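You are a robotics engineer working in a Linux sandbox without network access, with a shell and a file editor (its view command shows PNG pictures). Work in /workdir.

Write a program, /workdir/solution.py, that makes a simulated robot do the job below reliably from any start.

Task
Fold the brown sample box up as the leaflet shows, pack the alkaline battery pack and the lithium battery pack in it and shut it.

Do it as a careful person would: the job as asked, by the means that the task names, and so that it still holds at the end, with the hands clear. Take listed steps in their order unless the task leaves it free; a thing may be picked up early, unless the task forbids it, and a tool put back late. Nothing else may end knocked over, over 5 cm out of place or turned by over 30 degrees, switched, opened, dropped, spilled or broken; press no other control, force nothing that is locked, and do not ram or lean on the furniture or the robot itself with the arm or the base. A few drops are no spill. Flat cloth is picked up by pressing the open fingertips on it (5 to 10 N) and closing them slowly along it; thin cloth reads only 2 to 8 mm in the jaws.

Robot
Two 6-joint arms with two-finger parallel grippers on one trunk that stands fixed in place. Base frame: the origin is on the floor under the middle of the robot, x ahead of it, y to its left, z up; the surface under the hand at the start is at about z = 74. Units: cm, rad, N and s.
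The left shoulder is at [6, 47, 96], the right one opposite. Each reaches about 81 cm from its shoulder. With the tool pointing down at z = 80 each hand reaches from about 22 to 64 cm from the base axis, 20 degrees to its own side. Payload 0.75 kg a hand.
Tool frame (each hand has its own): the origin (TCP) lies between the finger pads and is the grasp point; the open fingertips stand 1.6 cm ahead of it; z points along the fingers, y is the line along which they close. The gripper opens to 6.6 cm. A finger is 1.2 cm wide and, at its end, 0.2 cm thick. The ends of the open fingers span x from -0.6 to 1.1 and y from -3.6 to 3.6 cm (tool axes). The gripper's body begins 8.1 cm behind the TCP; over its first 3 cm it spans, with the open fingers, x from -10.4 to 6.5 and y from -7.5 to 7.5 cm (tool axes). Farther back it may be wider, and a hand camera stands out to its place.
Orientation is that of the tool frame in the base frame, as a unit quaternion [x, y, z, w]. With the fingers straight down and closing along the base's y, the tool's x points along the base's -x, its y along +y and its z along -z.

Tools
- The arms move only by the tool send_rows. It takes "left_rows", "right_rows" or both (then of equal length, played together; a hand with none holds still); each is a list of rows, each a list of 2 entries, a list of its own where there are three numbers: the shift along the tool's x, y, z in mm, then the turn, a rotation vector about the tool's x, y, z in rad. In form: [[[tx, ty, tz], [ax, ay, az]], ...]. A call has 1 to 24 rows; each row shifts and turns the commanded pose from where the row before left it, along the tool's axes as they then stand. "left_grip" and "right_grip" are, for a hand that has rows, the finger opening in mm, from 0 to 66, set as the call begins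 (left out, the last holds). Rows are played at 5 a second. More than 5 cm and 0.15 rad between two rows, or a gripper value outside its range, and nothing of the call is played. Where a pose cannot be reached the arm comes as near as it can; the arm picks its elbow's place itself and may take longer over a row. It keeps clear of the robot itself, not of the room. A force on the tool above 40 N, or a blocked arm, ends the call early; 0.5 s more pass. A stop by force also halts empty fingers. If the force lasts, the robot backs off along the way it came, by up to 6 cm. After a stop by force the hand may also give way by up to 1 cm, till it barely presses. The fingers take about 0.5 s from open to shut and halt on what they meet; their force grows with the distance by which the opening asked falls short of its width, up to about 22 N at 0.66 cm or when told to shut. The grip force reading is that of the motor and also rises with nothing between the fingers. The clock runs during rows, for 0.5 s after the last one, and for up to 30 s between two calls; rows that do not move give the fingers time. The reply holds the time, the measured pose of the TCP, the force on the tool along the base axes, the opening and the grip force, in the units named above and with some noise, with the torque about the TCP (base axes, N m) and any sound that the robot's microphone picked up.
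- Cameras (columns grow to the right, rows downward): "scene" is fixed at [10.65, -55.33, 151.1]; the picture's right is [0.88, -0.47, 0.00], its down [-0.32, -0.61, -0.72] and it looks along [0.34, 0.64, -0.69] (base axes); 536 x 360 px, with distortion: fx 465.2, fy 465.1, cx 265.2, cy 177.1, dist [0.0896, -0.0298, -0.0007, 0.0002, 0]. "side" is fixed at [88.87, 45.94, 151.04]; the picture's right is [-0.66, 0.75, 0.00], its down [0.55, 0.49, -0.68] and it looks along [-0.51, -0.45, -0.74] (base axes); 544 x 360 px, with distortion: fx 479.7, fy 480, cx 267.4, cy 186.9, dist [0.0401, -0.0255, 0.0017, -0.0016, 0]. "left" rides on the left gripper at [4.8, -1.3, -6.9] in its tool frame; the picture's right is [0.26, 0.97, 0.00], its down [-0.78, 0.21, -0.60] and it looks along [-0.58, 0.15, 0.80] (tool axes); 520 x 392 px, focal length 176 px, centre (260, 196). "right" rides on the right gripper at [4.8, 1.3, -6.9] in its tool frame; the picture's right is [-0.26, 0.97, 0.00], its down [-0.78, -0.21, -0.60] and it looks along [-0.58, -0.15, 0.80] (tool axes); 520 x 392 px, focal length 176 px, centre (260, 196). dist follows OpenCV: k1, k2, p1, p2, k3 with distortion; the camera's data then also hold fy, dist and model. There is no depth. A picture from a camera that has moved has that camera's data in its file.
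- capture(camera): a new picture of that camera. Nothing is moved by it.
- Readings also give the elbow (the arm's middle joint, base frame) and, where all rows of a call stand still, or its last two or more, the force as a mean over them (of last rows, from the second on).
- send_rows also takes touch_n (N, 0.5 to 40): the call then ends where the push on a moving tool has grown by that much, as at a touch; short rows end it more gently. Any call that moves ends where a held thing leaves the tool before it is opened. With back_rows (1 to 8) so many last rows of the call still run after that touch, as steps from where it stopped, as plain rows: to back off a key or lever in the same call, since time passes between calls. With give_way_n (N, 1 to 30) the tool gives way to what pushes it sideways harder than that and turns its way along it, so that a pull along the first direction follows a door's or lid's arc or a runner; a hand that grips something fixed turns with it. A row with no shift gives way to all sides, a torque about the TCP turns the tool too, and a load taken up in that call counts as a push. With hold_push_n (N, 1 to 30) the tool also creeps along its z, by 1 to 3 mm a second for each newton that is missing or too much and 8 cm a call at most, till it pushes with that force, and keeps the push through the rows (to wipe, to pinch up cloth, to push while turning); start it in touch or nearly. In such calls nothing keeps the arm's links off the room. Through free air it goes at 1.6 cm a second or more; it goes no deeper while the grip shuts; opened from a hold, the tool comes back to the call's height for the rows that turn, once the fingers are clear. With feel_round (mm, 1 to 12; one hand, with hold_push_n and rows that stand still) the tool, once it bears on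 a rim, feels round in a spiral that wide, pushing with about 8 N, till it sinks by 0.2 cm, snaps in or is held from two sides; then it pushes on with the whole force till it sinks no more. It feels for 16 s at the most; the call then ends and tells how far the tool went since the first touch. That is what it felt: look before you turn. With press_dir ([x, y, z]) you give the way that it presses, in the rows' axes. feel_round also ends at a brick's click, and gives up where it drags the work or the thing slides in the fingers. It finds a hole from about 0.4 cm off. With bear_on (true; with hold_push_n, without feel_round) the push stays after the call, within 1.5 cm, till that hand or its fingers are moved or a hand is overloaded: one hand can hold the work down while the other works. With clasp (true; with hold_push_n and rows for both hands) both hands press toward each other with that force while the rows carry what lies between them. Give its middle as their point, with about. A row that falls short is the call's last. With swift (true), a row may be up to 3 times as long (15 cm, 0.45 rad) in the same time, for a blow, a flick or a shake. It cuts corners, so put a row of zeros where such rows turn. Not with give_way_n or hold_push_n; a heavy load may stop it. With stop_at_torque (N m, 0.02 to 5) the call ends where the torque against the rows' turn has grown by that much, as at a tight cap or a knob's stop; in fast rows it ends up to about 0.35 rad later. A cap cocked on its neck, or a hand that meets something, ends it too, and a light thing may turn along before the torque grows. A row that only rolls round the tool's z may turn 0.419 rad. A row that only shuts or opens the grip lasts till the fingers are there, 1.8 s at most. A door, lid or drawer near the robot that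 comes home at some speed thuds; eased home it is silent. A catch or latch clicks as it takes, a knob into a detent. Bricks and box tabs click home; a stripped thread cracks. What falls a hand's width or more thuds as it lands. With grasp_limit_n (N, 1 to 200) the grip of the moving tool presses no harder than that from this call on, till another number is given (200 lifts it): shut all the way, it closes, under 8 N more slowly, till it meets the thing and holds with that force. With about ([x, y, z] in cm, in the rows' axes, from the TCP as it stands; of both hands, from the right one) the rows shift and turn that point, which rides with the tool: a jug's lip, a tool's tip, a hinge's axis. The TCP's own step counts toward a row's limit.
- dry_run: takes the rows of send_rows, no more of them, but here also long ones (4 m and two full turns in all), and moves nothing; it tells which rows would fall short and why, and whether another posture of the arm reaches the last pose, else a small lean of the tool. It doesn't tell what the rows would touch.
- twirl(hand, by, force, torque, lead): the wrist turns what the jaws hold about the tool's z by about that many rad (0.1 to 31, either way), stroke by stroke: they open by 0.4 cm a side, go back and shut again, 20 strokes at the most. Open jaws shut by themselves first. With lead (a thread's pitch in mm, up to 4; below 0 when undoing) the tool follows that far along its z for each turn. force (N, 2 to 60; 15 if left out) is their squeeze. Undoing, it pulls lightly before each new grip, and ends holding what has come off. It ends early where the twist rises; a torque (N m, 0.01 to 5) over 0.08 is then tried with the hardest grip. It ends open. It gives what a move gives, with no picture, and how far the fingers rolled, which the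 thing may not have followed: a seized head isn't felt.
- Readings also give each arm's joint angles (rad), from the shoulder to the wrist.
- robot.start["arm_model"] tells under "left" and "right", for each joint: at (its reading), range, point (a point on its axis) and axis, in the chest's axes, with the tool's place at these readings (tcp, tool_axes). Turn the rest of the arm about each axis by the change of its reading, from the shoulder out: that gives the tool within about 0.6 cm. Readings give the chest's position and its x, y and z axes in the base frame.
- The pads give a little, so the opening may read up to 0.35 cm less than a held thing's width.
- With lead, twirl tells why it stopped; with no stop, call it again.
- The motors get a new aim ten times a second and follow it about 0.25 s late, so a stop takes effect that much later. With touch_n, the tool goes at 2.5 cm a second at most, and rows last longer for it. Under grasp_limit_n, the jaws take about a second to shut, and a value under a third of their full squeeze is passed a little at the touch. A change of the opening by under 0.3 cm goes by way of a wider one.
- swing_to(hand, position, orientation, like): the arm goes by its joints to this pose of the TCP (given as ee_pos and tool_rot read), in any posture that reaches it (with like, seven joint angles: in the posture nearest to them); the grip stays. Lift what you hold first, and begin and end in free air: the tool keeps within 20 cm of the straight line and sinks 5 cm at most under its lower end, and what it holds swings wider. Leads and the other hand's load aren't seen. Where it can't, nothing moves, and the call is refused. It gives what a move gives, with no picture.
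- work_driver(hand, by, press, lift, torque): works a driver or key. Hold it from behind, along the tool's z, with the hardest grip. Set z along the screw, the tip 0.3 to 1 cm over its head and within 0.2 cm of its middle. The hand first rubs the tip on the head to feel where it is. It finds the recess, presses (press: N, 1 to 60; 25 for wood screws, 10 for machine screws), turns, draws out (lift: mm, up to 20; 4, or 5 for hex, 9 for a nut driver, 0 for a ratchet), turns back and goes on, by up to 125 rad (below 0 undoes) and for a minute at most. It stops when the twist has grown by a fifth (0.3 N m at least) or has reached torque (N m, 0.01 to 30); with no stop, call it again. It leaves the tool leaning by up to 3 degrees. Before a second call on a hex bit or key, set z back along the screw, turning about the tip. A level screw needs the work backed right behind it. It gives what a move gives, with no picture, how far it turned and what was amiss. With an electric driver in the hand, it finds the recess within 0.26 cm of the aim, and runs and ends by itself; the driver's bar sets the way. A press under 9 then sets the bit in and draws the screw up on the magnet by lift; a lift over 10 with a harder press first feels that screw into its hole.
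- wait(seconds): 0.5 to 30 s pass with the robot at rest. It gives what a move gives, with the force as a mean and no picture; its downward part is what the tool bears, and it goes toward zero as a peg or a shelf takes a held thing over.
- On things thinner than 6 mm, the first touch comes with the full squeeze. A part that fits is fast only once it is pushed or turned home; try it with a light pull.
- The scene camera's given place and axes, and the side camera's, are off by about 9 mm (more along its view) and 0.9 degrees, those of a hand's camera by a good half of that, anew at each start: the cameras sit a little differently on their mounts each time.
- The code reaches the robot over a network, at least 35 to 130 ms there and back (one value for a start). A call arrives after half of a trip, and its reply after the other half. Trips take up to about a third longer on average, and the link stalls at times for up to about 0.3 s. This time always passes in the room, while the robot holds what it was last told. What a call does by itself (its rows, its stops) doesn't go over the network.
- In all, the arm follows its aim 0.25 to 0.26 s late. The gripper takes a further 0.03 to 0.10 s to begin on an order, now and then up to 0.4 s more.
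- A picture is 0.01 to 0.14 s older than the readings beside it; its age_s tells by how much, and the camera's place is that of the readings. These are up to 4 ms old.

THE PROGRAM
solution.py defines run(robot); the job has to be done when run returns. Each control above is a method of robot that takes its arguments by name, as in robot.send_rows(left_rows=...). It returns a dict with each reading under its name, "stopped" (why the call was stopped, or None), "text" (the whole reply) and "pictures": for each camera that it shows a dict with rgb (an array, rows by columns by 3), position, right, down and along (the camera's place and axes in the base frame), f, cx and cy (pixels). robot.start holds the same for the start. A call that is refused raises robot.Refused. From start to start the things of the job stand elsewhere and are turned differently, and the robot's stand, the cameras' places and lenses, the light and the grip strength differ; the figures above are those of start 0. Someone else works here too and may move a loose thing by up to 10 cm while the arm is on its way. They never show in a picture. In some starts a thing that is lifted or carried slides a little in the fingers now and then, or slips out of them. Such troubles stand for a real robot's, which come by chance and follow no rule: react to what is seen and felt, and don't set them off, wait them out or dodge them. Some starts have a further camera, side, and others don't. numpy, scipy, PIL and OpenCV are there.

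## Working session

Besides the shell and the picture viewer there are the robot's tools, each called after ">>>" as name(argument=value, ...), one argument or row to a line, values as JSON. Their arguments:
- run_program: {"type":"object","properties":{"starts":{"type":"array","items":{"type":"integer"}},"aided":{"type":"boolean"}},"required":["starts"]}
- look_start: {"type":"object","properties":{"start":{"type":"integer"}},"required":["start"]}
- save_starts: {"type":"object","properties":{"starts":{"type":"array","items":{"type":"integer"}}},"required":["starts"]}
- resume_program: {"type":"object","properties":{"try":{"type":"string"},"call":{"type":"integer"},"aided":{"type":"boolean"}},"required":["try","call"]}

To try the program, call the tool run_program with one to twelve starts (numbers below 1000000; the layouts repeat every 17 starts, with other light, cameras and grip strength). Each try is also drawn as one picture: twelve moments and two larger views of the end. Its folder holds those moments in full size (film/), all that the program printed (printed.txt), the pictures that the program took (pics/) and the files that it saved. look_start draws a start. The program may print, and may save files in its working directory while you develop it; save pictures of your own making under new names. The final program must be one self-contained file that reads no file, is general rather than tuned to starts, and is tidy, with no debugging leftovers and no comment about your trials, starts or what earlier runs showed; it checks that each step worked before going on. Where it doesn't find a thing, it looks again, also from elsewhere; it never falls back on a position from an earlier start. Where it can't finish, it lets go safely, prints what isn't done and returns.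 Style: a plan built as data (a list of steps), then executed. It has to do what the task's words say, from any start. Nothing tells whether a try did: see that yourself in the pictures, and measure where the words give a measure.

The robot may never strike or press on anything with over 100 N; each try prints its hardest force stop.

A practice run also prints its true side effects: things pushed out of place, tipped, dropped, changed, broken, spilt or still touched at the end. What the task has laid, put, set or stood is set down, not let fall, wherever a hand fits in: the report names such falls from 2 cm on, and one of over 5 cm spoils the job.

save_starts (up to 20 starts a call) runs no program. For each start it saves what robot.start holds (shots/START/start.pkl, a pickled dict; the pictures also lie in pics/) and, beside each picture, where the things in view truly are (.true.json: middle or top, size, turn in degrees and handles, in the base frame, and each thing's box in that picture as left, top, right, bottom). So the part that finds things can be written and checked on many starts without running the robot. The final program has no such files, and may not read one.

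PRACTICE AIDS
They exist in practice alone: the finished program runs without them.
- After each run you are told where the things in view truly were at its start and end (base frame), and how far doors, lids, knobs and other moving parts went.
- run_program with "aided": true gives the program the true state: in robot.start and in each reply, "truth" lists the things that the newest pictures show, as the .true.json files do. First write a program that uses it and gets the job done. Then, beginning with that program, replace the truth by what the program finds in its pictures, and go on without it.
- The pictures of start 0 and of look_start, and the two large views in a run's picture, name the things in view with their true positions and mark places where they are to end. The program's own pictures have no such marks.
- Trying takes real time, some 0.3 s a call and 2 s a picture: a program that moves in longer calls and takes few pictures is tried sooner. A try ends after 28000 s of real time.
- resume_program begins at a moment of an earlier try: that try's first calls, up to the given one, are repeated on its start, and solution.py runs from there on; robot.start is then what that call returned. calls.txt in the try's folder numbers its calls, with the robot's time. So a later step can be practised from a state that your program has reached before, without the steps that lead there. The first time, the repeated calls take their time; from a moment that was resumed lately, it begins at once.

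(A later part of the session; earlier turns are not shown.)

```bash
cd /workdir/dev; cat g_hands.py j_plan.py
```

```text
# ---------------------------------------------------------------- working at the box

PAD_X, PAD_HALF = 0.15, 0.75
HOLD, CREASE_TORQUE = 18.0, 27.0
NONE = np.zeros(3)


def tilt(lean):
    return turn(np.radians(np.cross(EZ, lean)))


class Stance:
    """How a hand stands: the side that its camera is on, the degrees by which it leans back from the camera
    and over to a side, its opening, and the side of the finger whose tip is meant."""

    def __init__(self, camera, back=0.0, over=NONE, width=0.0, finger=NONE):
        x = unit(camera)
        self.rot = tilt(over) @ tilt(-back * x) @ np.column_stack([x, np.cross(x, EZ), -EZ])
        self.width = width
        self.tip = np.array([PAD_X, np.sign(self.rot[:, 1] @ finger) * width / 2, TIP_Z])

    def tool_at(self, point):
        return pose(point + PAD_HALF * abs(self.rot[2, 0]) * EZ - self.rot @ self.tip, self.rot)

    def point_of(self, tool):
        return apply(tool, self.tip) - PAD_HALF * abs(tool[2, 0]) * EZ


def pointing(tip, ahead, camera):
    """The tool pose with the fingertips' middle at tip, the fingers pointing ahead and the camera to that side."""
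    z = unit(ahead)
    y = unit(np.cross(z, camera))
    rot = np.column_stack([np.cross(y, z), y, z])
    return pose(tip - rot @ [PAD_X, 0, TIP_Z], rot)


class Lever:
    """A flat stretch of card that turns about one hinge, cut across at a place along that hinge.

    With a length below zero it is the stretch on the floor's side of the hinge."""

    def __init__(self, hinge, length, station=0.0):
        axis = PANELS[hinge][2]
        self.hinge, self.length, self.out = hinge, abs(length), np.sign(length) * np.cross(EZ, axis)
        self.pivot = hinge_point(hinge) + station * np.abs(axis)

    def ray(self, angle):
        return cosd(angle) * self.out + sind(angle) * EZ

    def edge(self, angle):
        return self.pivot + self.length * self.ray(angle)


class Hands:
    """The two hands' moves and looks in the box frame. The bow hand works at the front wall, the stern hand at the lid."""

    def __init__(self, rig):
        self.rig, self.world = rig, rig.world
        self.holding, self.hoped = {}, {}

    def share_out(self):
        """Give each hand the end of the box that lies on its side."""
        self.bow, self.stern = HANDS if np.cos(self.world.part("box")[5]) < 0 else HANDS[::-1]
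        self.near = EX if self.bow == "left" else -EX
        self.inward = {self.bow: EY, self.stern: -EY}

    def other(self, hand):
        return HANDS[hand == "left"]

    def all_views(self):
        return [self.rig.view(camera) for camera in (*self.world.fixed, *HANDS)]

    def take_in(self, views, outcomes=({},), doubt=1.0, spread=9.0):
        """Keep the outcome, given as {hinge: angle}, that fits the views best. Tells whether they show the box."""
        def suppose(outcome):
            self.world.box_may_have_moved(0.4 * doubt, 0.02 * doubt)
            self.world.hinges_may_have_turned(doubt)
            for hinge, angle in outcome.items():
                self.world.expect(hinge, angle, spread)

        _, share, state = max((weigh(self.world, views, lambda outcome=outcome: suppose(outcome)) for outcome in outcomes),
                              key=lambda result: result[0])
        if share > 0.55:
            self.world.x, self.world.cov = state
            self.world.packs.update({colour: self.world.box() @ place for colour, place in self.world.stowed.items()})
        return share > 0.55

    def look(self, hand):
        """Bring the box's place up to date from a hand's camera, or else from all cameras."""
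        if not self.take_in([self.rig.view(hand)]) and not self.take_in(self.all_views()[::-1], doubt=2.5):
            raise Failed("the box is not where it was")

    def outcomes(self, shares):
        """How the hinges would stand if they had turned by these shares of what was hoped for."""
        now = self.world.angles()
        return [{hinge: now[hinge] + share * (angle - now[hinge]) for hinge, angle in self.hoped.items()} for share in shares]

    def check(self, hand, y, height=10.0, spread=9.0):
        """Stand aside and see whether the hinges have turned as hoped, part of the way or not at all."""
        close = self.rig.view(hand)
        self.stand_aside(hand, y, height)
        views = [self.rig.view(hand), self.rig.view(self.other(hand)), close]
        if not self.take_in(views, self.outcomes((1, 0.5, 0)), 2.0, spread):
            raise Failed("the box is not where it was")
        self.hoped = {}

    def aim_at(self, tool, pace=3.0, press=NONE, by_joints=False):
        box = self.world.box()
        return Aim(box @ tool, pace, box[:3, :3] @ press, by_joints)

    def aim(self, stance, point, pace=3.0, press=NONE, by_joints=False):
        return self.aim_at(stance.tool_at(np.array(point, float)), pace, press, by_joints)

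    def touch(self, hand, point, pace=3.0, press=NONE, by_joints=False):
        """An aim for the shut fingertips at a point in the base frame, leaning as far as the reach needs."""
        inward = (self.world.chains[hand].points[0] - point) * [1, 1, 0]
        lean = np.clip(2.8 * (np.linalg.norm(inward) - 53), 0, 42)
        return Aim(Stance(inward, -lean).tool_at(point), pace, press, by_joints)

    def where(self, hand, stance):
        return stance.point_of(inverse(self.world.box()) @ self.rig.tool(hand))

    def follow(self, hand, *aims, width=None, free=False):
        self.rig.move({hand: aims}, None if width is None else {hand: width}, free=free)

    def rise(self, hand, height):
        """Aims that take the push off a hand where it is and lift its fingertips to a height."""
        tool = self.rig.tool(hand)
        now = apply(tool, [PAD_X, 0, TIP_Z])[2] - TABLE_Z
        self.holding.pop(hand, None)
        if now > height - 0.5:
            return []
        clear = pose(max(4.5 - now, 0) * EZ) @ tool
        return [Aim(tool, 1.0), Aim(clear, 2.0), Aim(clear @ pose((height - max(now, 4.5)) / tool[2, 2] * EZ))]

    def come(self, hand, stance, point, height=9.0):
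        """Bring a hand over the walls to a point in free air."""
        point = np.array(point, float)
        above = point + stance.rot[:, 2] * max(height - point[2], 0) / stance.rot[2, 2]
        self.follow(hand, *self.rise(hand, height), self.aim(stance, above, 4.0, by_joints=True), free=False)
        self.follow(hand, self.aim(stance, point), width=stance.width, free=True)

    def stand_aside(self, hand, y, height=10.0):
        stance = Stance(self.inward[hand], 25, width=self.rig.widths[hand])
        if abs(y) - np.sign(y) * self.where(hand, stance)[1] > 1.0 or hand in self.holding:
            self.come(hand, stance, (0, y, height), height)

    def hold(self, hand, x, y, width=6.0, back=25.0, surface=CARD):
        """Pin the card to the table with the open fingertips."""
        if hand in self.holding and tuple(self.holding[hand][1][:2]) == (x, y):
            return
        stance, point = Stance(self.inward[hand], back, width=width), np.array([x, y, surface])
        self.come(hand, stance, (x, y, max(5, surface + 2.5)))
        self.look(hand)
        self.follow(hand, self.aim(stance, point + 0.8 * EZ, 2.0), self.aim(stance, point, 0.5),
                    self.aim(stance, point, 0.5, -HOLD * EZ))
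        self.holding[hand] = stance, point

    def bench(self, distance):
        """The pose in which the box is worked: across the robot and that far ahead of it."""
        return pose((distance, 2 * self.near[0], TABLE_Z), turn(np.pi * EZ * (self.bow == "left")))

    def way_to_bench(self, distance):
        """The shift and turn that the box needs, as far as they matter. It must not lie too near the robot."""
        miss = gap(self.world.box(), self.bench(distance)) * [1, 1, 0, 0, 0, 1]
        return miss * (np.abs(miss) > [0.5 if miss[0] > 0 else 1.0, 2.5, 0, 0, 0, 0.06])

    def slide(self, hand, distance):
        """Draw the box along the table with the hand that holds it, till it lies square and that far ahead."""
        box, tool, miss = self.world.box(), self.rig.tool(hand), self.way_to_bench(distance)
        if miss.any():
            goal = pose(miss[:3]) @ about(box[:3, 3], miss[3:]) @ tool
            drag = 4 * miss[:3] / max(np.linalg.norm(miss[:3]), 1)
            self.follow(hand, Aim(tool, 1.0, -10 * EZ), Aim(goal, 1.0, drag - 10 * EZ), Aim(goal, 1.0, -HOLD * EZ))
            self.world.x[self.world.index["box"]] += miss
            self.world.box_may_have_moved(0.7, 0.04)

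    def braced(self, hand, *aims):
        """Follow aims while the other hand holds against half of their hardest push."""
        brace = self.aim(*self.holding[self.other(hand)])
        brace.press = -0.5 * max((aim.press * [1, 1, 0] for aim in aims), key=np.linalg.norm) - HOLD * EZ
        self.rig.move({hand: aims, self.other(hand): [brace]})

    def approach(self, hand, stance, lever, start):
        self.come(hand, stance, lever.edge(start) + lever.out + 4.5 * EZ)
        self.look(hand)

    def stroke(self, hand, stance, lever, start, top, pushes, dwell):
        """Set a finger's pad against a panel's edge, carry the edge up its arc, hold it there and let it back.

        pushes tells, as (angle, N), how hard the pad bears on the edge; at first only friction lifts it."""
        def push(angle):
            return np.interp(angle, *zip(*pushes))

        reach = np.interp(start, (0, 90), (0.8, 1.3))
        depth = min(lever.edge(start)[2], 1.2)
        touch = lever.edge(start) - depth * EZ
        low = -5 * EZ if depth < 0.6 else NONE
        self.follow(hand, self.aim(stance, touch + reach * lever.out + EZ, 2.0),
                    self.aim(stance, touch + reach * lever.out, 0.5, low))
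        self.braced(hand, *[self.aim(stance, touch, 0.4, share * low - push(start) * lever.out) for share in (1, 0.3, 0.3)])

        def station(angle, bearing):
            across = np.interp(angle - start, (0, 15), (0, CREASE_TORQUE * np.interp(angle, (40, 90, 130, 145), (1, 0.6, 0.6, 1.7))))
            press = across / lever.length * lever.ray(angle + 90) - push(angle) * lever.ray(angle)
            tip = lever.edge(angle) - min(depth, lever.length / 4) * lever.ray(max(angle, 80))
            pace = lever.length * np.interp(angle - start, (2, 10, 60), (0.012, 0.04, 0.12 if depth < 0.6 else 0.16))
            return self.aim(stance, tip, pace if bearing else 2 * pace, press * bearing)

        count = int((top - start) / 8) + 2
        self.braced(hand, *[station(a, 1) for a in np.linspace(start + 2, top, count)])
        self.rig.wait(dwell)
        rest = 0.35 * (top - 10)
        self.braced(hand, *[station(a, 0) for a in np.linspace(top - 5, rest, count // 3 + 2)],
                    self.aim(stance, lever.edge(rest) + 1.5 * lever.out), self.aim(stance, lever.edge(rest) + 1.5 * lever.out + 4 * EZ))


# ---------------------------------------------------------------- the job

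class Job(Packing):

    def survey(self):
        """Learn how the hand cameras sit, and find the box and the packs; from other places too if need be."""
        rig, world, calibrated = self.rig, self.world, set()
        views = [View(camera, rig.robot.start["pictures"][camera], rig.joints, rig.widths) for camera in (*world.fixed, *HANDS)]
        for hand in HANDS:
            rig.swing(hand, rig.tool(hand))
        for x, y in ((40, 22), (34, 14), (46, 30), (None, None)):
            calibrated |= {view.camera for view in views[-2:] if view.camera not in calibrated and calibrate_mount(world, view)}
            if (len(calibrated) == 2 or x is None) and find_box(world, views, np.radians(np.arange(0, 360, 4.0))):
                break
            if x is None:
                raise Failed("the box is not to be seen")
            self.lookout("left", x, y)
            self.lookout("right", x, -y)
            views = self.all_views()
        self.share_out()
        self.measure_room()
        for colour in SLOT:
            place = find_pack(world, views, colour)
            if place is None:
                self.search_pack(colour)
            else:
                world.packs[colour] = place

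    def make_way(self):
        """Take the right hand out of the left one's way."""
        self.lookout("right", 38, -28)

    def release(self):
        """Set down what the left hand carries, and take both hands off the box."""
        if self.rig.carrying and self.has_pack():
            self.lower(0)
            self.let_off()
        self.rig.carrying = False
        self.let_go()

    def recover(self):
        """After a move that went wrong: let go, and see where everything is now."""
        self.release()
        for hand in HANDS:
            self.rig.swing(hand, self.rig.tool(hand))
        yaws = self.world.part("box")[5] + np.radians(np.arange(-60, 61, 4.0))
        for x, y in ((40, 16), (34, 24), (46, 12)):
            self.lookout("left", x, y)
            self.lookout("right", x, -y)
            views = self.all_views()
            if self.take_in(views[::-1], self.outcomes((1, 0.75, 0.5, 0.25, 0)), 4.0) or find_box(self.world, views, yaws):
                break
        else:
            raise Failed("the box is not to be seen")
        self.hoped = {}
        for colour in () if self.lid_down() else SLOT:
            place = find_pack(self.world, views, colour)
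            if place is not None and np.linalg.norm(gap(place, self.world.packs[colour])[:2]) > 2:
                self.world.packs[colour] = place
                self.world.stowed.pop(colour, None)


class Step:
    """One line of the plan: what to do, as (method, *arguments), and the check that tells that it is done.

    After an attempt that did not do it, the plan is taken up again so many steps back."""

    def __init__(self, words, action, check, attempts=4, back=0):
        self.words, self.action, self.check, self.attempts, self.back = words, action, check, attempts, back


def make_plan():
    def side(s):
        return "near" if s == NEAR else "far"

    plan = [Step("move the packs out of the way", (Job.park,), (Job.both_parked,), 7),
            Step("draw the blank within reach", (Job.bring,), (Job.lies_at_bench,), 5)]
    plan += [Step(f"lift the {side(s)} side off the table", (Job.loosen, s), (Job.stands, 12, ("side", s)), 5) for s in (NEAR, FAR)]
    plan += [Step(f"fold the {side(s)} side up", (Job.stand_up, s), (Job.stands, 79, ("side", s)), back=back)
             for s, back in ((FAR, 1), (NEAR, 0))]
    plan += [Step(f"turn the {side(s)} {'front' if e == FRONT else 'back'} ear in", (Job.turn_ear, s, e),
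                  (Job.stands, 75, ("ear", s, e))) for s, e in ((NEAR, FRONT), (NEAR, BACK), (FAR, BACK), (FAR, FRONT))]
    plan += [Step(f"set the {side(s)} side upright", (Job.square_side, s), (Job.stands, 82, ("side", s))) for s in (NEAR, FAR)]
    plan += [Step("lift the front wall off the table", (Job.lever_up, FRONT), (Job.stands, 12, "front")),
             Step("fold the front wall up", (Job.raise_front,), (Job.front_raised,), back=1),
             Step("crease the front wall's top", (Job.crimp_top,), (Job.stands, 45, "top", "inner")),
             Step("fold the front wall up again", (Job.set_front,), (Job.stands, 40, "front")),
             Step("roll the inner wall over the ears till its tabs click", (Job.lock_front,), (Job.front_locked,), back=6),
             Step("lift the lid off the table", (Job.lever_up, BACK), (Job.lid_lifted,)),
             Step("fold the back wall up with the lid", (Job.raise_back,), (Job.stands, 30, "back", "lid"), back=1),
             Step("press the front wall's roll down square", (Job.press_roll,), (Job.roll_seated,), back=3)]
    plan += [Step(f"fold the {side(s)} wing in", (Job.twist_wing, s), (Job.stands, 82, ("wing", s))) for s in (NEAR, FAR)]
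    plan += [Step("fold the flap", (Job.crimp_flap,), (Job.stands, 55, "flap")),
             Step("pack the alkaline battery pack", (Job.pack_in, ALKALINE), (Job.packed, ALKALINE), 6),
             Step("pack the lithium battery pack", (Job.pack_in, LITHIUM), (Job.packed, LITHIUM), 6),
             Step("shut the lid and tuck its flap in", (Job.shut,), (Job.lid_down,), back=5),
             Step("press the lid home", (Job.shut_tight,), (Job.lid_home,), 4, back=1)]
    return plan


def execute(job, plan, todo):
    """Work through the plan; todo always lists the steps that are still to be done."""
    attempts, index = [0] * len(plan), 0
    while index < len(plan):
        step, todo[:] = plan[index], [step.words for step in plan[index:]]
        job.attempt = attempts[index]
        if step.check[0](job, *step.check[1:]):
            index += 1
            continue
        if attempts[index] == step.attempts:
            raise Failed(f"{step.attempts} attempts were in vain")
        attempts[index] += 1
        try:
            step.action[0](job, *step.action[1:])
        except Failed as trouble:
            print(f"{step.words}: {trouble}")
            job.recover()
        if not step.check[0](job, *step.check[1:]):
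            index -= step.back
    todo.clear()


def run(robot):
    job, plan = Job(Rig(robot)), make_plan()
    todo = [step.words for step in plan]
    try:
        job.survey()
        job.make_way()
        execute(job, plan, todo)
        print("The box is folded, packed and shut.")
    except Failed as trouble:
        print(f"Stopped: {trouble}. Not done: {'; '.join(todo)}.")
        try:
            job.release()
        except Failed as trouble:
            print(f"The hands could not be taken clear: {trouble}.")
```

```bash
cd /workdir/dev; cat e_move.py i_packs.py; cat st.sh hg.py build.sh xlib.py xinj.py
```

```text
# ---------------------------------------------------------------- moving

STIFFNESS = np.array([150, 265, 230, 40, 50, 30]) * 100.0    # N cm / rad
FRICTION = np.radians([0.2, 0.35, 0.58, 0.3, 0.33, 0.3])
LOADED_FRICTION = np.radians([0, 1.0, 0, 0, 0, 0])
DROOP = np.radians([0, 1.4, 0.9, 0, 0, 0])


class Aim:
    """A pose that a tool is to truly reach, at so many cm a row, pressing with a force (N, base axes)."""

    def __init__(self, tool, pace=3.0, press=(0, 0, 0), by_joints=False):
        self.tool, self.pace, self.press, self.by_joints = tool, pace, np.array(press, float), by_joints


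class Arm:
    """Turns aims into rows, leading each joint by the angle that its friction holds it back."""

    def __init__(self, world, hand, q):
        self.world, self.hand, self.chain = world, hand, world.chains[hand]
        self.lag = np.zeros((2, 6))
        self.restart(q, self.chain.forward(q))

    def restart(self, q, command):
        self.q, self.command, self.way, self.press = q, command, np.zeros(6), np.zeros(3)

    def lead(self, q, way, press):
        levers = self.chain.weight_levers(q)
        tool, points, axes = self.chain.links(q)
        torque = np.cross(axes, apply(tool, [TIP_X, 0, TIP_Z]) - points) @ press
        learnt = (self.lag[0] * (1 - way) + self.lag[1] * (1 + way)) / 2
        return way * (FRICTION + LOADED_FRICTION * np.abs(levers)) - DROOP * levers + learnt + torque / STIFFNESS

    def posture(self, tool):
        """The readings for a tool pose, with the elbow up and the wrist bent down, and the miss."""
        heading = np.arctan2(*(tool[:2, 3] - self.chain.points[0, :2])[::-1])
        roll = (heading - np.arctan2(*-tool[1::-1, 0]) + np.pi) % (2 * np.pi) - np.pi
        sign = self.chain.axes[0, 2]
        guess = np.array([sign * heading, 0.3, 1.2, 0, 1.4, sign * np.clip(roll, -2.6, 2.6)])
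        return self.world.readings_for(self.hand, tool, guess)

    def at_ease(self, tool):
        """Whether the arm reaches a pose with room to spare."""
        q, miss = self.posture(tool)
        points = self.chain.links(q)[1]
        return (miss < 0.1 and np.linalg.norm(points[4] - points[1]) < 58.8 and abs(q[4]) > 0.3
                and min((q - self.chain.low).min(), (self.chain.high - q).min()) > 0.15)

    def stations(self, aims, q):
        """The joint readings and force for each row along the aims."""
        here, press, out = self.world.tool(self.hand, q), self.press, []
        for aim in aims:
            d = gap(here, aim.tool)
            if aim.by_joints:
                goal, miss = self.posture(aim.tool)
                if miss > 0.3:
                    raise Failed(f"the {self.hand} hand cannot reach {np.round(aim.tool[:3, 3], 1)}")
                count = int(max(np.linalg.norm(d[:3]) / aim.pace, np.abs(goal - q).max() / 0.125)) + 1
                out += [(p, aim.press) for p in np.linspace(q, goal, count + 1)[1:]]
                here, press, q = aim.tool, aim.press, goal
                continue
            count = int(np.ceil(max(np.linalg.norm(d[:3]) / aim.pace, np.linalg.norm(d[3:]) / min(0.11, 0.1 * aim.pace),
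                                    np.linalg.norm(aim.press - press) / 4, 0.5)))
            for share in np.arange(1, count + 1) / count:
                q, miss = self.world.readings_for(self.hand, blend(here, aim.tool, share), q)
                if miss > 0.3:
                    raise Failed(f"the {self.hand} hand cannot reach {np.round(aim.tool[:3, 3], 1)}")
                out.append((q, press + share * (aim.press - press)))
            here, press = aim.tool, aim.press
        return out

    def commands(self, stations, q):
        """The commanded poses that bring the arm from readings q through the stations."""
        out, way = [], self.way
        for target, press in stations:
            way = np.clip(way + (target - q) / 0.001, -1, 1)
            q = target
            out.append((self.chain.forward(q + self.lead(q, way, press)), q, way, press))
        return out

    def learn(self, before, q):
        """Take in how far the joints that just ran freely have fallen short."""
        ran = (np.abs(self.way) == 1) & ((q - before) * self.way > 0.004)
        short = np.clip(self.q - q, -0.01, 0.01) * ran
        self.lag += 0.5 * short * np.array([self.way < 0, self.way > 0])


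def row_between(a, b):
    step = inverse(a) @ b
    return [(10 * step[:3, 3]).tolist(), rotvec_of(step[:3, :3]).tolist()]


class Rig:
    """The robot, driven by true poses."""

    def __init__(self, robot):
        self.robot, self.carrying, self.clicks = robot, False, 0
        self.world = World(robot.start)
        self.read(robot.start)
        self.arms = {hand: Arm(self.world, hand, self.joints[hand]) for hand in HANDS}

    def read(self, reply):
        self.reply = reply
        self.clicks += str(reply.get("heard")).count("click")
        self.joints = {hand: np.array(reply[hand + "_joint angles"])[JOINTS] for hand in HANDS}
        self.widths = {hand: reply[hand + "_gripper_width"] for hand in HANDS}

    def tool(self, hand):
        return self.world.tool(hand, self.joints[hand])

    def measured(self, hand):
        return pose(self.reply[hand + "_ee_pos"], Rotation.from_quat(self.reply[hand + "_tool_rot"]).as_matrix())

    def wait(self, seconds):
        self.read(self.robot.wait(seconds=seconds))

    def view(self, camera):
        return View(camera, self.robot.capture(camera=camera)["pictures"][camera], self.joints, self.widths)

    def swing(self, hand, target):
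        """Go through free air by the joints; afterwards the commanded pose is known."""
        arm = self.arms[hand]
        q, _ = arm.posture(target)
        command = arm.chain.forward(q)
        try:
            self.read(self.robot.swing_to(hand=hand, position=command[:3, 3].tolist(),
                                          orientation=Rotation.from_matrix(command[:3, :3]).as_quat().tolist(),
                                          like=np.insert(q, 2, 0).tolist()))
        except self.robot.Refused:
            return
        arm.restart(q, command)

    def move(self, aims, grips=None, free=False, **options):
        """Play {hand: [Aim, ...]} together; grips gives {hand: opening in cm}."""
        plans = {hand: arm.commands(arm.stations(aims[hand], self.joints[hand]), self.joints[hand]) if hand in aims
                 else [(arm.command, arm.q, arm.way, arm.press)] for hand, arm in self.arms.items()}
        rows = [{hand: plan[min(i, len(plan) - 1)] for hand, plan in plans.items()}
                for i in range(max(len(plan) for plan in plans.values()))]
        options.update({hand + "_grip": min(10 * width, 66) for hand, width in (grips or {}).items()})
        while rows:
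            before, rows = self.joints, self.shortened(rows)
            hands = [hand for hand in HANDS if hand in aims or not np.allclose(rows[-1][hand][0], self.arms[hand].command)]
            rows = rows[self.play(hands, rows[:24], options):]
            for hand in aims if free else ():
                self.arms[hand].learn(before[hand], self.joints[hand])

    def shortened(self, rows):
        """The same rows, with those that are too long cut up."""
        last, out = {hand: arm.command for hand, arm in self.arms.items()}, []
        for row in rows:
            steps = [gap(last[hand], state[0]) for hand, state in row.items()]
            count = int(max(max(np.linalg.norm(d[:3]) / 4.8, np.linalg.norm(d[3:]) / 0.145) for d in steps)) + 1
            for share in np.arange(1, count + 1) / count:
                out.append({hand: (blend(last[hand], state[0], share), *state[1:]) for hand, state in row.items()})
            last = {hand: state[0] for hand, state in row.items()}
        return out

    def play(self, hands, rows, options):
        """Send rows and tell how many were done. Card that slides out between the fingers only interrupts them."""
        call = dict(options)
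        for hand in hands:
            commands = [self.arms[hand].command] + [row[hand][0] for row in rows]
            call[hand + "_rows"] = [row_between(a, b) for a, b in zip(commands, commands[1:])]
        try:
            self.read(self.robot.send_rows(**call))
        except self.robot.Refused as refusal:
            raise Failed(f"a move was refused: {refusal}") from None
        for hand in hands:
            arm = self.arms[hand]
            arm.command, arm.q, arm.way, arm.press = rows[-1][hand]
        trouble = self.reply["stopped"] or ("out of reach" in self.reply["text"] and "out of reach")
        if not trouble:
            return len(rows)
        for hand in HANDS if self.reply["stopped"] else hands:
            self.arms[hand].restart(self.joints[hand], self.measured(hand))
        row = re.search(r"row (\d+).*left the tool", trouble)
        if row is None or self.carrying:
            raise Failed(f"a move was stopped: {trouble}")
        return min(int(row[1]), len(rows)) - 1


# ---------------------------------------------------------------- the packs

ALKALINE, LITHIUM = "red", "blue"
SLOT = {ALKALINE: NEAR, LITHIUM: FAR}
GRIP_HEIGHT, LIFT = 0.7, 2.6


class Packing(Folding):
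    """The packs lie on the left, so the left hand moves them."""

    def lookout(self, hand, x, y):
        """Bring a hand high over the table, with its camera looking down."""
        stance = Stance(-np.sign(y) * EY, 25)
        self.follow(hand, *self.rise(hand, 14), Aim(stance.tool_at(np.array([x, y, TABLE_Z + 20])), 4.0, by_joints=True), width=6.6)

    def search_pack(self, colour):
        """Look for a pack with all cameras, from one place after another."""
        for x, y in ((40, 22), (40, 5), (50, 25), (33, 36)):
            self.lookout("left", x, y)
            place = find_pack(self.world, self.all_views(), colour)
            if place is not None:
                self.world.packs[colour] = place
                return
        raise Failed(f"the {colour} pack is not to be seen")

    def see_pack(self, colour):
        """Measure a pack from the hand above it. Tells whether it was seen."""
        view = self.rig.view("left")
        for guess in (lambda: self.world.packs[colour], lambda: find_pack(self.world, [view], colour)):
            place = guess()
            for spreads in ([1.5, 1.5, 0.8, 0.08, 0.15, 0.25], [0.4, 0.4, 0.3, 0.05, 0.1, 0.08]):
                place = None if place is None else fit_pack(self.world, view, colour, place, spreads)
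            if place is not None and place[2, 2] > 0.6 and abs(place[2, 3] - TABLE_Z - 2.5) < 3:
                self.world.packs[colour] = place
                return True
        return False

    def grip_on(self, pack, side, lean):
        """The tool pose that grips a pack across its middle, with the camera toward one of its ends."""
        return pack @ Stance(side * EX, lean).tool_at((GRIP_HEIGHT - PACK[2] / 2) * EZ)

    def choose_grip(self, pack, goal):
        """The least leaning grip that reaches both places, as (side, lean, the goal turned to suit), or None."""
        arm, ways = self.rig.arms["left"], []
        for lean in (0, 15, -15):
            for side in (1, -1):
                for end in (goal, goal @ pose(rot=turn(np.pi * EZ))):
                    tools = [self.grip_on(place, side, lean) for place in (pack, end)]
                    if all(arm.at_ease(tool) for tool in tools):
                        rolls = [arm.posture(tool)[0][5] for tool in tools]
                        ways.append((abs(rolls[1] - rolls[0]) + 0.2 * max(np.abs(rolls)), side, lean, end))
            if ways and min(way[0] for way in ways) < 2.8:
                return min(ways, key=lambda way: way[0])[1:]
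        return None

    def draw_nearer(self, colour):
        """Drag a pack that is out of reach toward the shoulder with a fingertip."""
        top = self.world.packs[colour][:3, 3] + PACK[2] / 2 * EZ
        shift = 8 * unit((np.array([30, 17, 0]) - top) * [1, 1, 0])
        self.follow("left", *self.rise("left", 9), self.touch("left", top + 7 * EZ, 4.0, by_joints=True), width=0)
        if self.see_pack(colour):
            top = self.world.packs[colour][:3, 3] + PACK[2] / 2 * EZ
            self.follow("left", self.touch("left", top + EZ, 2.0), self.touch("left", top, 0.5, -8 * EZ),
                        self.touch("left", top + shift, 1.5, 0.5 * shift - 8 * EZ))
        self.search_pack(colour)

    def take(self, colour, goal):
        """Come down on a pack by stages, looking at each, and grip it. Gives the goal as it suits the grip."""
        height = None
        for _ in range(10):
            pack = self.world.packs[colour]
            if height is None:
                if (way := self.choose_grip(pack, goal)) is None:
                    if self.choose_grip(goal, goal) is None:
                        raise Failed(f"the place for the {colour} pack is out of reach")
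                    self.draw_nearer(colour)
                    continue
                (side, lean, end), height = way, 7.0
                self.follow("left", *self.rise("left", 9), Aim(self.grip_on(pack, side, lean) @ pose(-9 * EZ), 4.0, by_joints=True))
            self.follow("left", Aim(self.grip_on(pack, side, lean) @ pose(-height * EZ), 2.0), width=6.6, free=True)
            if not self.see_pack(colour):
                self.search_pack(colour)
            miss = gap(pack, self.world.packs[colour])
            if np.linalg.norm(miss[:2]) > 2.5 or abs(miss[5]) > 0.35 or self.rig.tool("left")[2, 3] > TABLE_Z + 18:
                height = None
            elif height > 3 or np.linalg.norm(miss[:2]) > 0.8:
                height = 2.8
            else:
                grip = Aim(self.grip_on(self.world.packs[colour], side, lean), 1.0)
                self.follow("left", grip)
                self.follow("left", *[grip] * 4, width=0)
                if not self.has_pack():
                    raise Failed(f"the fingers have missed the {colour} pack")
                return end
        raise Failed(f"the {colour} pack cannot be gripped")

    def has_pack(self):
        return abs(self.rig.widths["left"] - PACK[1]) < 0.6

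    def lift(self, colour):
        """Raise the gripped pack off the table. The fingers have drawn it into their middle."""
        tool, pack = self.rig.tool("left"), self.world.packs[colour]
        y = tool[:3, 1] * np.sign(tool[:3, 1] @ pack[:3, 1])
        x = unit(np.cross(y, pack[:3, 2]))
        pack = pose(pack[:3, 3] - y * (y @ (pack[:3, 3] - tool[:3, 3])), np.column_stack([x, y, np.cross(x, y)]))
        self.rig.carrying, self.held = True, inverse(tool) @ pack
        self.carry(colour, pose(LIFT * EZ) @ pack)

    def carry(self, colour, *places):
        """Take the pack through these places, and see how it then sits in the fingers."""
        self.follow("left", *[Aim(place @ inverse(self.held), 2.5, 2.5 * EZ) for place in places])
        if not self.has_pack():
            raise Failed(f"the {colour} pack has slipped out")
< truncated lines 295-296 >
...seen = fit_pack(self.world, self.rig.view("left"), colour, tool @ self.held, [0.8, 0.1, 0.3, 0.02, 0.1, 0.02])
        self.held = self.held if seen is None else inverse(tool) @ seen
        self.world.packs[colour] = tool @ self.held

    def lower(self, level):
        """Lower the pack by steps till it bears. Tells whether that is at about this level."""
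        start, free = self.rig.tool("left"), []
        height = apply(start @ self.held, PACK_CORNERS)[:, 2].min() - TABLE_Z - level
        for rest in [*np.linspace(max(height, 0.9), 0.9, int(max(height, 0) / 1.2) + 2)[1:], *np.arange(0.4, -2, -0.3)]:
            self.follow("left", Aim(pose((rest - height) * EZ) @ start, 0.6, 1.5 * EZ))
            rest, push = height + self.rig.tool("left")[2, 3] - start[2, 3], self.rig.reply["left_ft_force"][2]
            if rest < -0.4 or len(free) > 1 and push > max(free) + (4 if rest < 0.5 else 11):
                break
            if len(free) < 2 or rest > 0.5 and push < max(free) + 2:
                free.append(push)
        return rest < 0.8

    def let_off(self):
        """Open the fingers a little and draw them up, clear of the pack. Gives the pack's place."""
        self.rig.carrying, tool = False, self.rig.tool("left")
        self.follow("left", *[Aim(tool)] * 3, Aim(tool @ pose(-2 * EZ), 0.7), Aim(tool @ pose(-4.5 * EZ), 1.5), width=5.6)
        self.follow("left", Aim(tool @ pose(-7.5 * EZ)), width=6.6)
        return tool @ self.held

    def leave(self, colour):
        self.world.packs[colour] = self.let_off()
        if not self.see_pack(colour):
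            self.search_pack(colour)

    def parking_line(self):
        """From here on to the left the table is not needed for the box."""
        return apply(self.bench(BENCH), EDGE_POINTS)[:, 1].max() + 12

    def parked(self, colour):
        x, y, _ = self.world.packs[colour][:3, 3]
        return abs(x - 33.5) < 4 and y > self.parking_line() - 2 and abs(self.world.packs[colour][1, 0]) < 0.35

    def park(self):
        """Move the nearest pack that is in the way to a free place beside the bench."""
        packs = self.world.packs
        colour, other = sorted(packs, key=lambda colour: (self.parked(colour), packs[colour][0, 3]))
        goals = [pose((33.5, self.parking_line() + y, TABLE_Z + PACK[2] / 2)) for y in (0, 4, 8, 12)]
        goals = goals if self.parked(other) else goals[2:] + goals[1::-1]
        rim = apply(packs[other], np.linspace(PACK_CORNERS[:4], np.roll(PACK_CORNERS[:4], 1, 0), 5)).reshape(-1, 3)
        goal = max(goals, key=lambda goal: min((np.abs(rim - goal[:3, 3]) - PACK / 2)[:, :2].max(1).min(), 2.3))
        goal = self.take(colour, goal)
        self.lift(colour)
        self.carry(colour, pose(LIFT * EZ) @ goal)
        self.lower(0)
        self.leave(colour)

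    def both_parked(self):
        return all(self.parked(colour) for colour in SLOT)

    def packed(self, colour):
        return colour in self.world.stowed

    def lies_in_box(self, colour):
        corners = apply(inverse(self.world.box()) @ self.world.packs[colour], PACK_CORNERS)
        across = corners @ (SLOT[colour] * self.near)
        return (-0.3 < across.min() and across.max() < 6.8 and -5.9 < corners[:, 1].min() and corners[:, 1].max() < 6.6
                and corners[:, 2].max() < CARD + PACK[2] + 0.9)

    def pack_in(self, colour):
        """Carry a pack into its half of the box, no higher than the card under its way needs."""
        slot, coming = 3.15 * SLOT[colour] * self.near + 0.3 * EY, -self.inward["left"]

        def over(distance, height):
            return self.world.box() @ pose(slot + distance * coming + (height + PACK[2] / 2) * EZ, turn(yaw * EZ))

        def clear(distance):
            poses = panel_poses(self.world.angles())
            card = np.vstack([apply(poses[name], EDGE_POINTS[EDGE_PANEL == i]) for i, name in enumerate(NAMES)])
            under = (np.abs(card - slot - distance * coming)[:, :2] < [3.5, 8.5]).all(1)
            return over(distance, card[under, 2].max(initial=LIFT) + 0.7)

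        for _ in range(3):
            if (np.abs(self.way_to_bench(BENCH)) > [3, 6, 1, 1, 1, 0.25]).any():
                self.hold_by_roll()
                self.check(self.bow, -14)
        self.stand_aside("right", 30 if self.stern == "right" else -16, 20)
        yaw = np.pi / 2
        goal = self.take(colour, over(0, CARD))
        yaw = rotvec_of((inverse(self.world.box()) @ goal)[:3, :3])[2]
        self.lift(colour)
        start = min((apply(inverse(self.world.box()), self.world.packs[colour][:3, 3]) - slot) @ coming,
                    15 if self.bow == "left" else 34)
        rise = clear(start)[2, 3] - self.world.packs[colour][2, 3]
        self.carry(colour, pose(rise * EZ) @ self.world.packs[colour], clear(start))
        self.look("left")
        self.carry(colour, *[clear(distance) for distance in np.linspace(start, 0, int(abs(start) / 2.5) + 2)])
        for _ in range(3):
            self.look("left")
            self.carry(colour, clear(0))
            if self.lower(CARD):
                break
            self.carry(colour, clear(0))
        self.leave(colour)
        self.look("left")
        if self.lies_in_box(colour):
            self.world.stowed[colour] = inverse(self.world.box()) @ self.world.packs[colour]
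#!/bin/bash
# st.sh RUN_START step [maxlines]: the log of one step
awk -v s=$2 '/^STEP/{on=($2==s)} on' /workdir/runs/$1*/log.txt | grep -v 'stops so far\|joints allow' | sed -E 's/ e[+-][+-]:-?[0-9]+//g; s/ t[0-9]+ / /' | cut -c1-${W:-130} | head -${3:-40}
# hg.py RUN from to hinges...: true hinges and forces per call
from devlib import *
d=pickle.load(open(glob.glob(f'/workdir/runs/{sys.argv[1]}*/log.pkl')[0],'rb')); L=d['log']
for i in range(int(sys.argv[2]),int(sys.argv[3])+1):
    n,kw,r=L[i]
    T={t['name'].replace('brown sample box','').strip():t for t in r.get('truth',[])}
    print(i,n[:4],''.join(h[0] for h in HANDS if h+'_rows' in kw),*[f"{T[k]['now']:.1f}" if k in T else '-' for k in sys.argv[4:]],*[f"{h[0]} z{r[h+'_ee_pos'][2]:.1f} F{np.array(r[h+'_ft_force']).round(0)}" for h in HANDS if h+'_ee_pos' in r])
#!/bin/bash
# usage: [R="run mark"] build.sh files...
cd /workdir/dev; cat [a-z]_*.py rec.py "$@" > ../solution.py
if [ -n "$R" ]; then python3 mkmark.py $R >> ../solution.py; fi
echo "STOP = ${STOP:-99}; FIRST = ${FIRST:-None}; $X" >> ../solution.py
python3 -m py_compile ../solution.py; date
def mkstance(d):
    a = Stance(EX); a.__dict__.update(d); return a
_view = Rig.view
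def _numbered(s, camera):
    v = _view(s, camera); v.call = len(s.robot.log) - 1; return v
Rig.view = _numbered
_Job = Job
class Job(_Job):
    """logging job; with truth and SHADOW, large errors of sight are logged and put right"""
    def restore(s, st):
        rig, r = s.rig, s.rig.robot
        rig.world.x, rig.world.cov, rig.world.packs = st['x'], st['cov'], st['packs']; r.base = st['call']; r.truth = dict(st['truth'], **r.truth)
        for h in HANDS: rig.arms[h].__dict__.update(st[h])
        s.share_out(); s.room = st['room']; s.holding = {h: (mkstance(a), p) for h, (a, p) in st['holding'].items()}
    def mark(s, index):
        r = s.rig.robot; st = dict(r.start); st['pictures'] = {c: {k: v for k, v in p.items() if k != 'rgb'} for c, p in st['pictures'].items()}
        d = {'start': st, 'x': s.world.x.copy(), 'cov': s.world.cov.copy(), 'packs': dict(s.world.packs), 'call': r.base + len(r.log) - 1, 'truth': dict(r.truth), 'holding': {h: (dict(a.__dict__), p) for h, (a, p) in s.holding.items()}, 'room': s.room, 'done': index, 'stowed': dict(s.world.stowed)}
        for h in HANDS: d[h] = {k: np.copy(v) for k, v in s.rig.arms[h].__dict__.items() if isinstance(v, np.ndarray)}
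        r.notes['mark', str(d['call'])] = d
    def take_in(s, views, outcomes=({},), doubt=1.0, spread=9.0):
        r, w = s.rig.robot, s.world; prior = (w.x.copy(), w.cov.copy(), dict(w.packs))
        ok = _Job.take_in(s, views, outcomes, doubt, spread)
        r.notes['see', len(r.log) - 1] = dict(prior=prior, views=[(v.call, v.camera) for v in views], outcomes=outcomes, doubt=doubt, spread=spread, x=w.x.copy(), ok=ok, truth=r.hinges(), box=r.truth.get(''), step=s.words)
        A, T = w.angles(), r.hinges(); b = w.part('box')
        if T:
            t = true_box(r.truth); bad = {h: A[h] - T[h] for h in T if abs(A[h] - T[h]) > 4}
            say('   %s%s %.1f %.1f %.1f' % ('check' if len(outcomes) > 1 else 'look', '' if ok else ' UNSEEN', b[0] - t[0], b[1] - t[1], (np.degrees(b[5] - t[2]) + 180) % 360 - 180), 'err[%s]' % brief(bad), r.state())
            if SHADOW:
                for h, e in bad.items():
                    if abs(e) > 12 and r.when.get(h, -9) >= views[-1].call - 1: say('   BAD', short(h)); w.expect(h, T[h], 3)
        else: say('   %s%s %.1f %.1f %.1f #%d t%.0f |' % ('check' if len(outcomes) > 1 else 'look', '' if ok else ' UNSEEN', b[0], b[1], np.degrees(b[5]), r.base + len(r.log) - 1, r.clock), brief(A))
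        return ok
    def tell_pack(s, what, colour):
        r = s.rig.robot; p = s.world.packs[colour]; t = r.truth.get({'red': 'alkaline', 'blue': 'lithium'}[colour] + ' battery pack'); yaw = np.degrees(np.arctan2(p[1, 0], p[0, 0]))
        r.notes['pack', len(r.log) - 1] = dict(x=s.world.x.copy(), colour=colour, place=p, what=what)
        say('   %s %s %.1f %.1f %.1f %.0f tilt %.0f w %.2f' % (what, colour, *p[:3, 3], yaw, np.degrees(np.arccos(min(p[2, 2], 1))), s.rig.widths['left']), t and (t['centre'], t['yaw'], t['tilt']), '#%d' % (r.base + len(r.log) - 1))
    def see_pack(s, colour):
        ok = _Job.see_pack(s, colour); s.tell_pack('see' if ok else 'UNSEEN', colour); return ok
    def carry(s, colour, *p):
        _Job.carry(s, colour, *p); s.tell_pack('carry', colour)
    def follow(s, hand, *aims, **kw):
        _Job.follow(s, hand, *aims, **kw)
        if not kw.get('free') and not aims[-1].by_joints and any(a.press.any() for a in aims): s.tell(hand, aims)
    def braced(s, hand, *aims):
        _Job.braced(s, hand, *aims); s.tell(hand, aims)
    def tell(s, hand, aims):
        B = s.world.box(); tip = lambda t: apply(inverse(B) @ t, [PAD_X, 0, TIP_Z]); a = aims[-1]
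        say(' ', hand[0], '%.1f %.1f %.1f e %.1f %.1f %.1f F %.0f %.0f %.0f' % (*tip(a.tool), *(tip(s.rig.tool(hand)) - tip(a.tool)), *(B[:3, :3].T @ s.rig.reply[hand + '_ft_force'])), s.rig.robot.state())
    words = 'survey'
def run(robot):
    robot = Rec(robot); first = 0
    try:
        if RESUME:
            st = pickle.loads(base64.b64decode(RESUME)); robot.start = dict(st['start'], **{k: v for k, v in robot.start.items() if k != 'pictures'})
            job = Job(Rig(robot)); job.restore(st); first = FIRST if FIRST is not None else st['done']; job.world.stowed = st.get('stowed', {})
        else:
            job = Job(Rig(robot)); job.survey(); say('room', job.room, job.world.part('box'), robot.state()); job.make_way()
        plan = make_plan()
        for i, step in enumerate(plan):
            def action(job, f=step.action, i=i, step=step):
                job.mark(i); job.words = step.words; say('STEP', i, step.words, 'attempt', job.attempt, robot.state()); f[0](job, *f[1:]); robot.save()
            def check(job, f=step.check, i=i):
                global_first[0] = global_first[0] if i < global_first[0] else 0
                return i < global_first[0] or i >= STOP or f[0](job, *f[1:])
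            step.action, step.check = (action,), (check,)
        global_first = [first]; todo = []
        try: execute(job, plan, todo); print('DONE', robot.state())
        except Failed as e: print('STOPPED', e, todo[:1]); job.release()
        job.mark(STOP); job.all_views()
    except Exception: say(traceback.format_exc()); builtins.print(traceback.format_exc()[-120:])
    finally: robot.save()
# practice only: faults put in on purpose, to try the recoveries
class _Inj(Job):
    def survey(s):
        c = s.rig.robot.truth['']['centre']; key = min(KEYS, key=lambda k: np.hypot(k[0] - c[0], k[1] - c[1])); s.faults = dict(KEYS[key]); say('FAULTS', s.faults)
        _JobL.survey(s)
    def carry(s, colour, *places):
        f = s.faults.get('drop'); 
        if f and f[0] == colour and f[1] in s.words and (len(places) > 2 or (f[1] == 'way' and s.world.packs[colour][2, 3] > 76.5)):
            del s.faults['drop']; B = inverse(s.world.box()); places = list(places)
            if f[1] == 'way': upto = [blend(s.world.packs[colour], places[0], .5)]
            else:
                k = min(range(len(places)), key=lambda i: abs((B @ places[i])[1, 3] - f[2])); upto = places[:k + 1]
            _JobL.carry(s, colour, *upto); say('  FAULT drop', colour); s.follow('left', *[Aim(s.rig.tool('left'))] * 3, width=6.2); s.rig.wait(1)
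            s.follow('left', *[Aim(s.rig.tool('left') @ pose(-3 * EZ))] * 3); s.follow('left', *[Aim(s.rig.tool('left'))] * 2, width=0)
            raise Failed('slipped (fault)')
        _JobL.carry(s, colour, *places)
    def shove(s, name):
        f = s.faults.get('shove')
        if not f or f[0] != name: return
        del s.faults['shove']; old = s.world.part('box').copy(); d = np.array([f[1], f[2], 0]); say('  FAULT shove', f)
        if name == 'bring': s.world.x[s.world.index['box']] += np.r_[d, 0, 0, f[3]]; return
        if name == 'pack_in': s.stand_aside(s.stern, 30, 20); hand = s.bow; s.hold(hand, 0, -7.2, width=4.0, back=38, surface=WALL + CARD)
        else: s.stand_aside(s.stern, 30, 20); hand = s.bow; s.hold(hand, 0, 0, width=6)
        tool = s.rig.tool(hand); goal = pose(d) @ about(s.world.box()[:3, 3], f[3] * EZ) @ tool
        s.follow(hand, Aim(tool, 1., -12 * EZ), Aim(goal, 1., 4 * unit(d) - 12 * EZ), Aim(goal, 1., -12 * EZ)); s.follow(hand, *s.rise(hand, 12)); s.stand_aside(hand, -14, 14)
    def bring(s): s.shove('bring'); _JobL.bring(s)
    def pack_in(s, colour):
        if s.faults.get('shove', [0] * 5)[-1] == colour: s.shove('pack_in')
        _JobL.pack_in(s, colour)
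    def turn_ear(s, *a): s.shove('turn_ear'); _JobL.turn_ear(s, *a)
    def crimp_top(s): s.shove('crimp_top'); _JobL.crimp_top(s)
    def twist_wing(s, *a): s.shove('twist_wing'); _JobL.twist_wing(s, *a)
_JobL, Job = Job, _Inj
KEYS = {(48.7, -0.5): {'drop': ('blue', 'pack the', -9), 'shove': ('bring', 5, -7, 0.2)}, (39.4, -12.5): {'drop': ('red', 'pack the', -6)}, (42.9, -11.7): {'drop': ('red', 'way'), 'shove': ('pack_in', -3, -8, -0.3, 'blue')}, (33.8, -14.9): {'drop': ('blue', 'pack the', 8)}, (43.4, -2.2): {'drop': ('blue', 'pack the', 0), 'shove': ('turn_ear', -4, 7, 0.3)}, (43.5, -12.3): {'drop': ('red', 'pack the', -11), 'shove': ('bring', -7, 6, -0.3)}, (40.2, -19.1): {'shove': ('pack_in', 6, 6, 0.3, 'red')}, (47.3, -8.8): {'drop': ('blue', 'pack the', -4)}, (41.4, -7.9): {'shove': ('crimp_top', -5, -7, -0.3)}, (43.9, -6.1): {'drop': ('blue', 'way'), 'shove': ('twist_wing', -5, 7, -0.25)}, (38.3, -17.6): {'drop': ('red', 'pack the', -2.5)}, (29.9, -16.1): {'drop': ('blue', 'pack the', -13)}}
```

```bash
cd /workdir/dev; W=150 ./st.sh 054_start61 2 | head -120
```

```text
STEP 2 lift the near side off the table attempt 0 #68 37.8 2.6 179 | 
   look 0.5 -0.5 -0.0 err[] #74 37.8 2.6 179 | 
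   look 0.7 -0.3 -0.1 err[] #77 37.8 2.6 179 | 
  r 9.1 -0.0 0.6 e 0.1 0.1 -0.1 F -6 -9 20 #78 37.8 2.6 179 | 
  l -10.2 0.0 0.7 e -0.0 -0.1 0.0 F 17 -15 12 #79 37.8 2.6 179 | 
  l -9.4 0.0 0.7 e 0.5 -0.3 0.2 F -21 3 -3 #80 37.7 2.6 -180 | 
  l -2.8 -0.0 15.6 e 2.5 0.2 -2.3 F -13 10 -2 #81 37.8 2.6 -180 tilt3 | s+:3
  l -10.4 0.0 9.4 e 0.0 -0.3 -0.3 F 3 -2 -4 #83 37.8 2.6 -180 tilt3 | s+:3
   check 0.6 -0.2 -0.5 err[] #90 37.8 2.4 -180 | s+:6
STEP 2 lift the near side off the table attempt 1 #90 37.8 2.4 -180 | s+:6
   look 0.6 -0.1 -0.7 err[] #93 37.8 2.4 -180 | s+:6
   look 0.6 -0.2 -0.5 err[] #96 37.8 2.4 -180 | s+:6
  r 9.1 -0.0 0.6 e -0.1 0.1 -0.1 F -2 -7 17 #97 37.9 2.6 180 tilt5 | s+:4
  l -10.2 0.0 0.7 e -0.0 0.1 0.1 F 16 -15 13 #98 37.9 2.6 180 tilt1 | 
  l -9.4 0.0 0.7 e 1.1 -0.0 0.2 F -20 5 -3 #99 37.0 2.6 180 tilt2 | s+:6
  l -2.8 0.0 15.6 e 1.9 -0.2 -2.3 F -19 12 -2 #100 34.0 2.7 -179 tilt44 | s+:14 s-:18
  l -10.4 0.0 9.4 e 0.1 -0.2 -0.3 F 5 -3 -6 #102 36.4 2.7 -179 tilt2 | s+:5 s-:8
   check 0.6 -0.2 -1.2 err[] #108 36.5 2.7 -179 | s+:6 s-:8
STEP 2 lift the near side off the table attempt 2 #108 36.5 2.7 -179 | s+:6 s-:8
   look 0.7 -0.2 -0.9 err[] #111 36.5 2.7 -179 | s+:6 s-:8
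  r -0.0 5.0 0.6 e -0.2 -0.0 0.0 F -3 -5 18 #112 36.6 2.8 -179 | s+:6 s-:8
  r -1.0 5.0 0.6 e 0.3 -0.0 -0.0 F -3 -7 19 #113 37.0 2.8 -179 | s+:6 s-:8
   look 0.7 -0.3 -0.9 err[] #116 37.0 2.8 -179 | s+:6 s-:8
   look 0.6 -0.3 -0.7 err[] #119 37.0 2.7 -179 | s+:6 s-:8
  r 9.1 0.0 0.6 e 0.1 -0.1 -0.1 F -1 -1 15 #120 37.0 2.8 -179 tilt6 | s+:5 s-:8
  l -10.2 -0.0 0.7 e -0.0 0.0 0.1 F 14 -13 11 #121 37.0 2.8 -179 tilt1 | s-:8
  l -9.4 0.0 0.7 e 0.3 -0.2 0.2 F -22 8 -2 #122 37.0 2.3 -178 tilt1 | s-:8
  l -2.8 0.0 15.6 e 1.8 -0.6 -3.0 F -17 13 -8 #123 34.0 2.6 -176 tilt44 | s+:-6 s-:27
  l -10.4 0.0 9.4 e 0.1 -0.2 -0.3 F 1 -1 -4 #125 35.5 2.5 -178 tilt26 | s+:-12 s-:11
   check 0.6 -0.3 -0.6 err[] #132 36.5 2.5 -178 | s+:-3 s-:11
STEP 2 lift the near side off the table attempt 3 #132 36.5 2.5 -178 | s+:-3 s-:11
   look 0.7 -0.2 -0.5 err[] #135 36.5 2.5 -178 | s+:-3 s-:11
  r 0.0 5.0 0.6 e -0.3 0.0 0.0 F 2 1 20 #136 36.6 2.6 -178 | s-:11
  r -1.1 5.0 0.6 e 0.2 -0.2 0.1 F 4 -2 21 #137 37.1 2.7 -177 | s-:11
   look 0.6 -0.2 -1.2 err[] #140 37.1 2.7 -177 | s-:11
   look 0.6 -0.3 -1.1 err[] #143 37.2 2.7 -177 | s-:11
  r 9.1 0.0 0.6 e -0.1 0.2 -0.1 F 1 -1 17 #144 37.2 2.8 -177 | s-:11
  l -10.2 -0.0 0.7 e 0.1 -0.0 0.1 F 9 -10 11 #145 37.2 2.8 -177 | s-:11
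  l -9.4 -0.0 0.7 e 0.3 -0.3 0.4 F -30 9 -2 #146 37.2 2.9 -177 | s-:14
  l -2.8 0.0 15.6 e 2.4 -0.2 -1.2 F -13 11 5 #147 34.6 3.0 -176 tilt43 | s-:70
```

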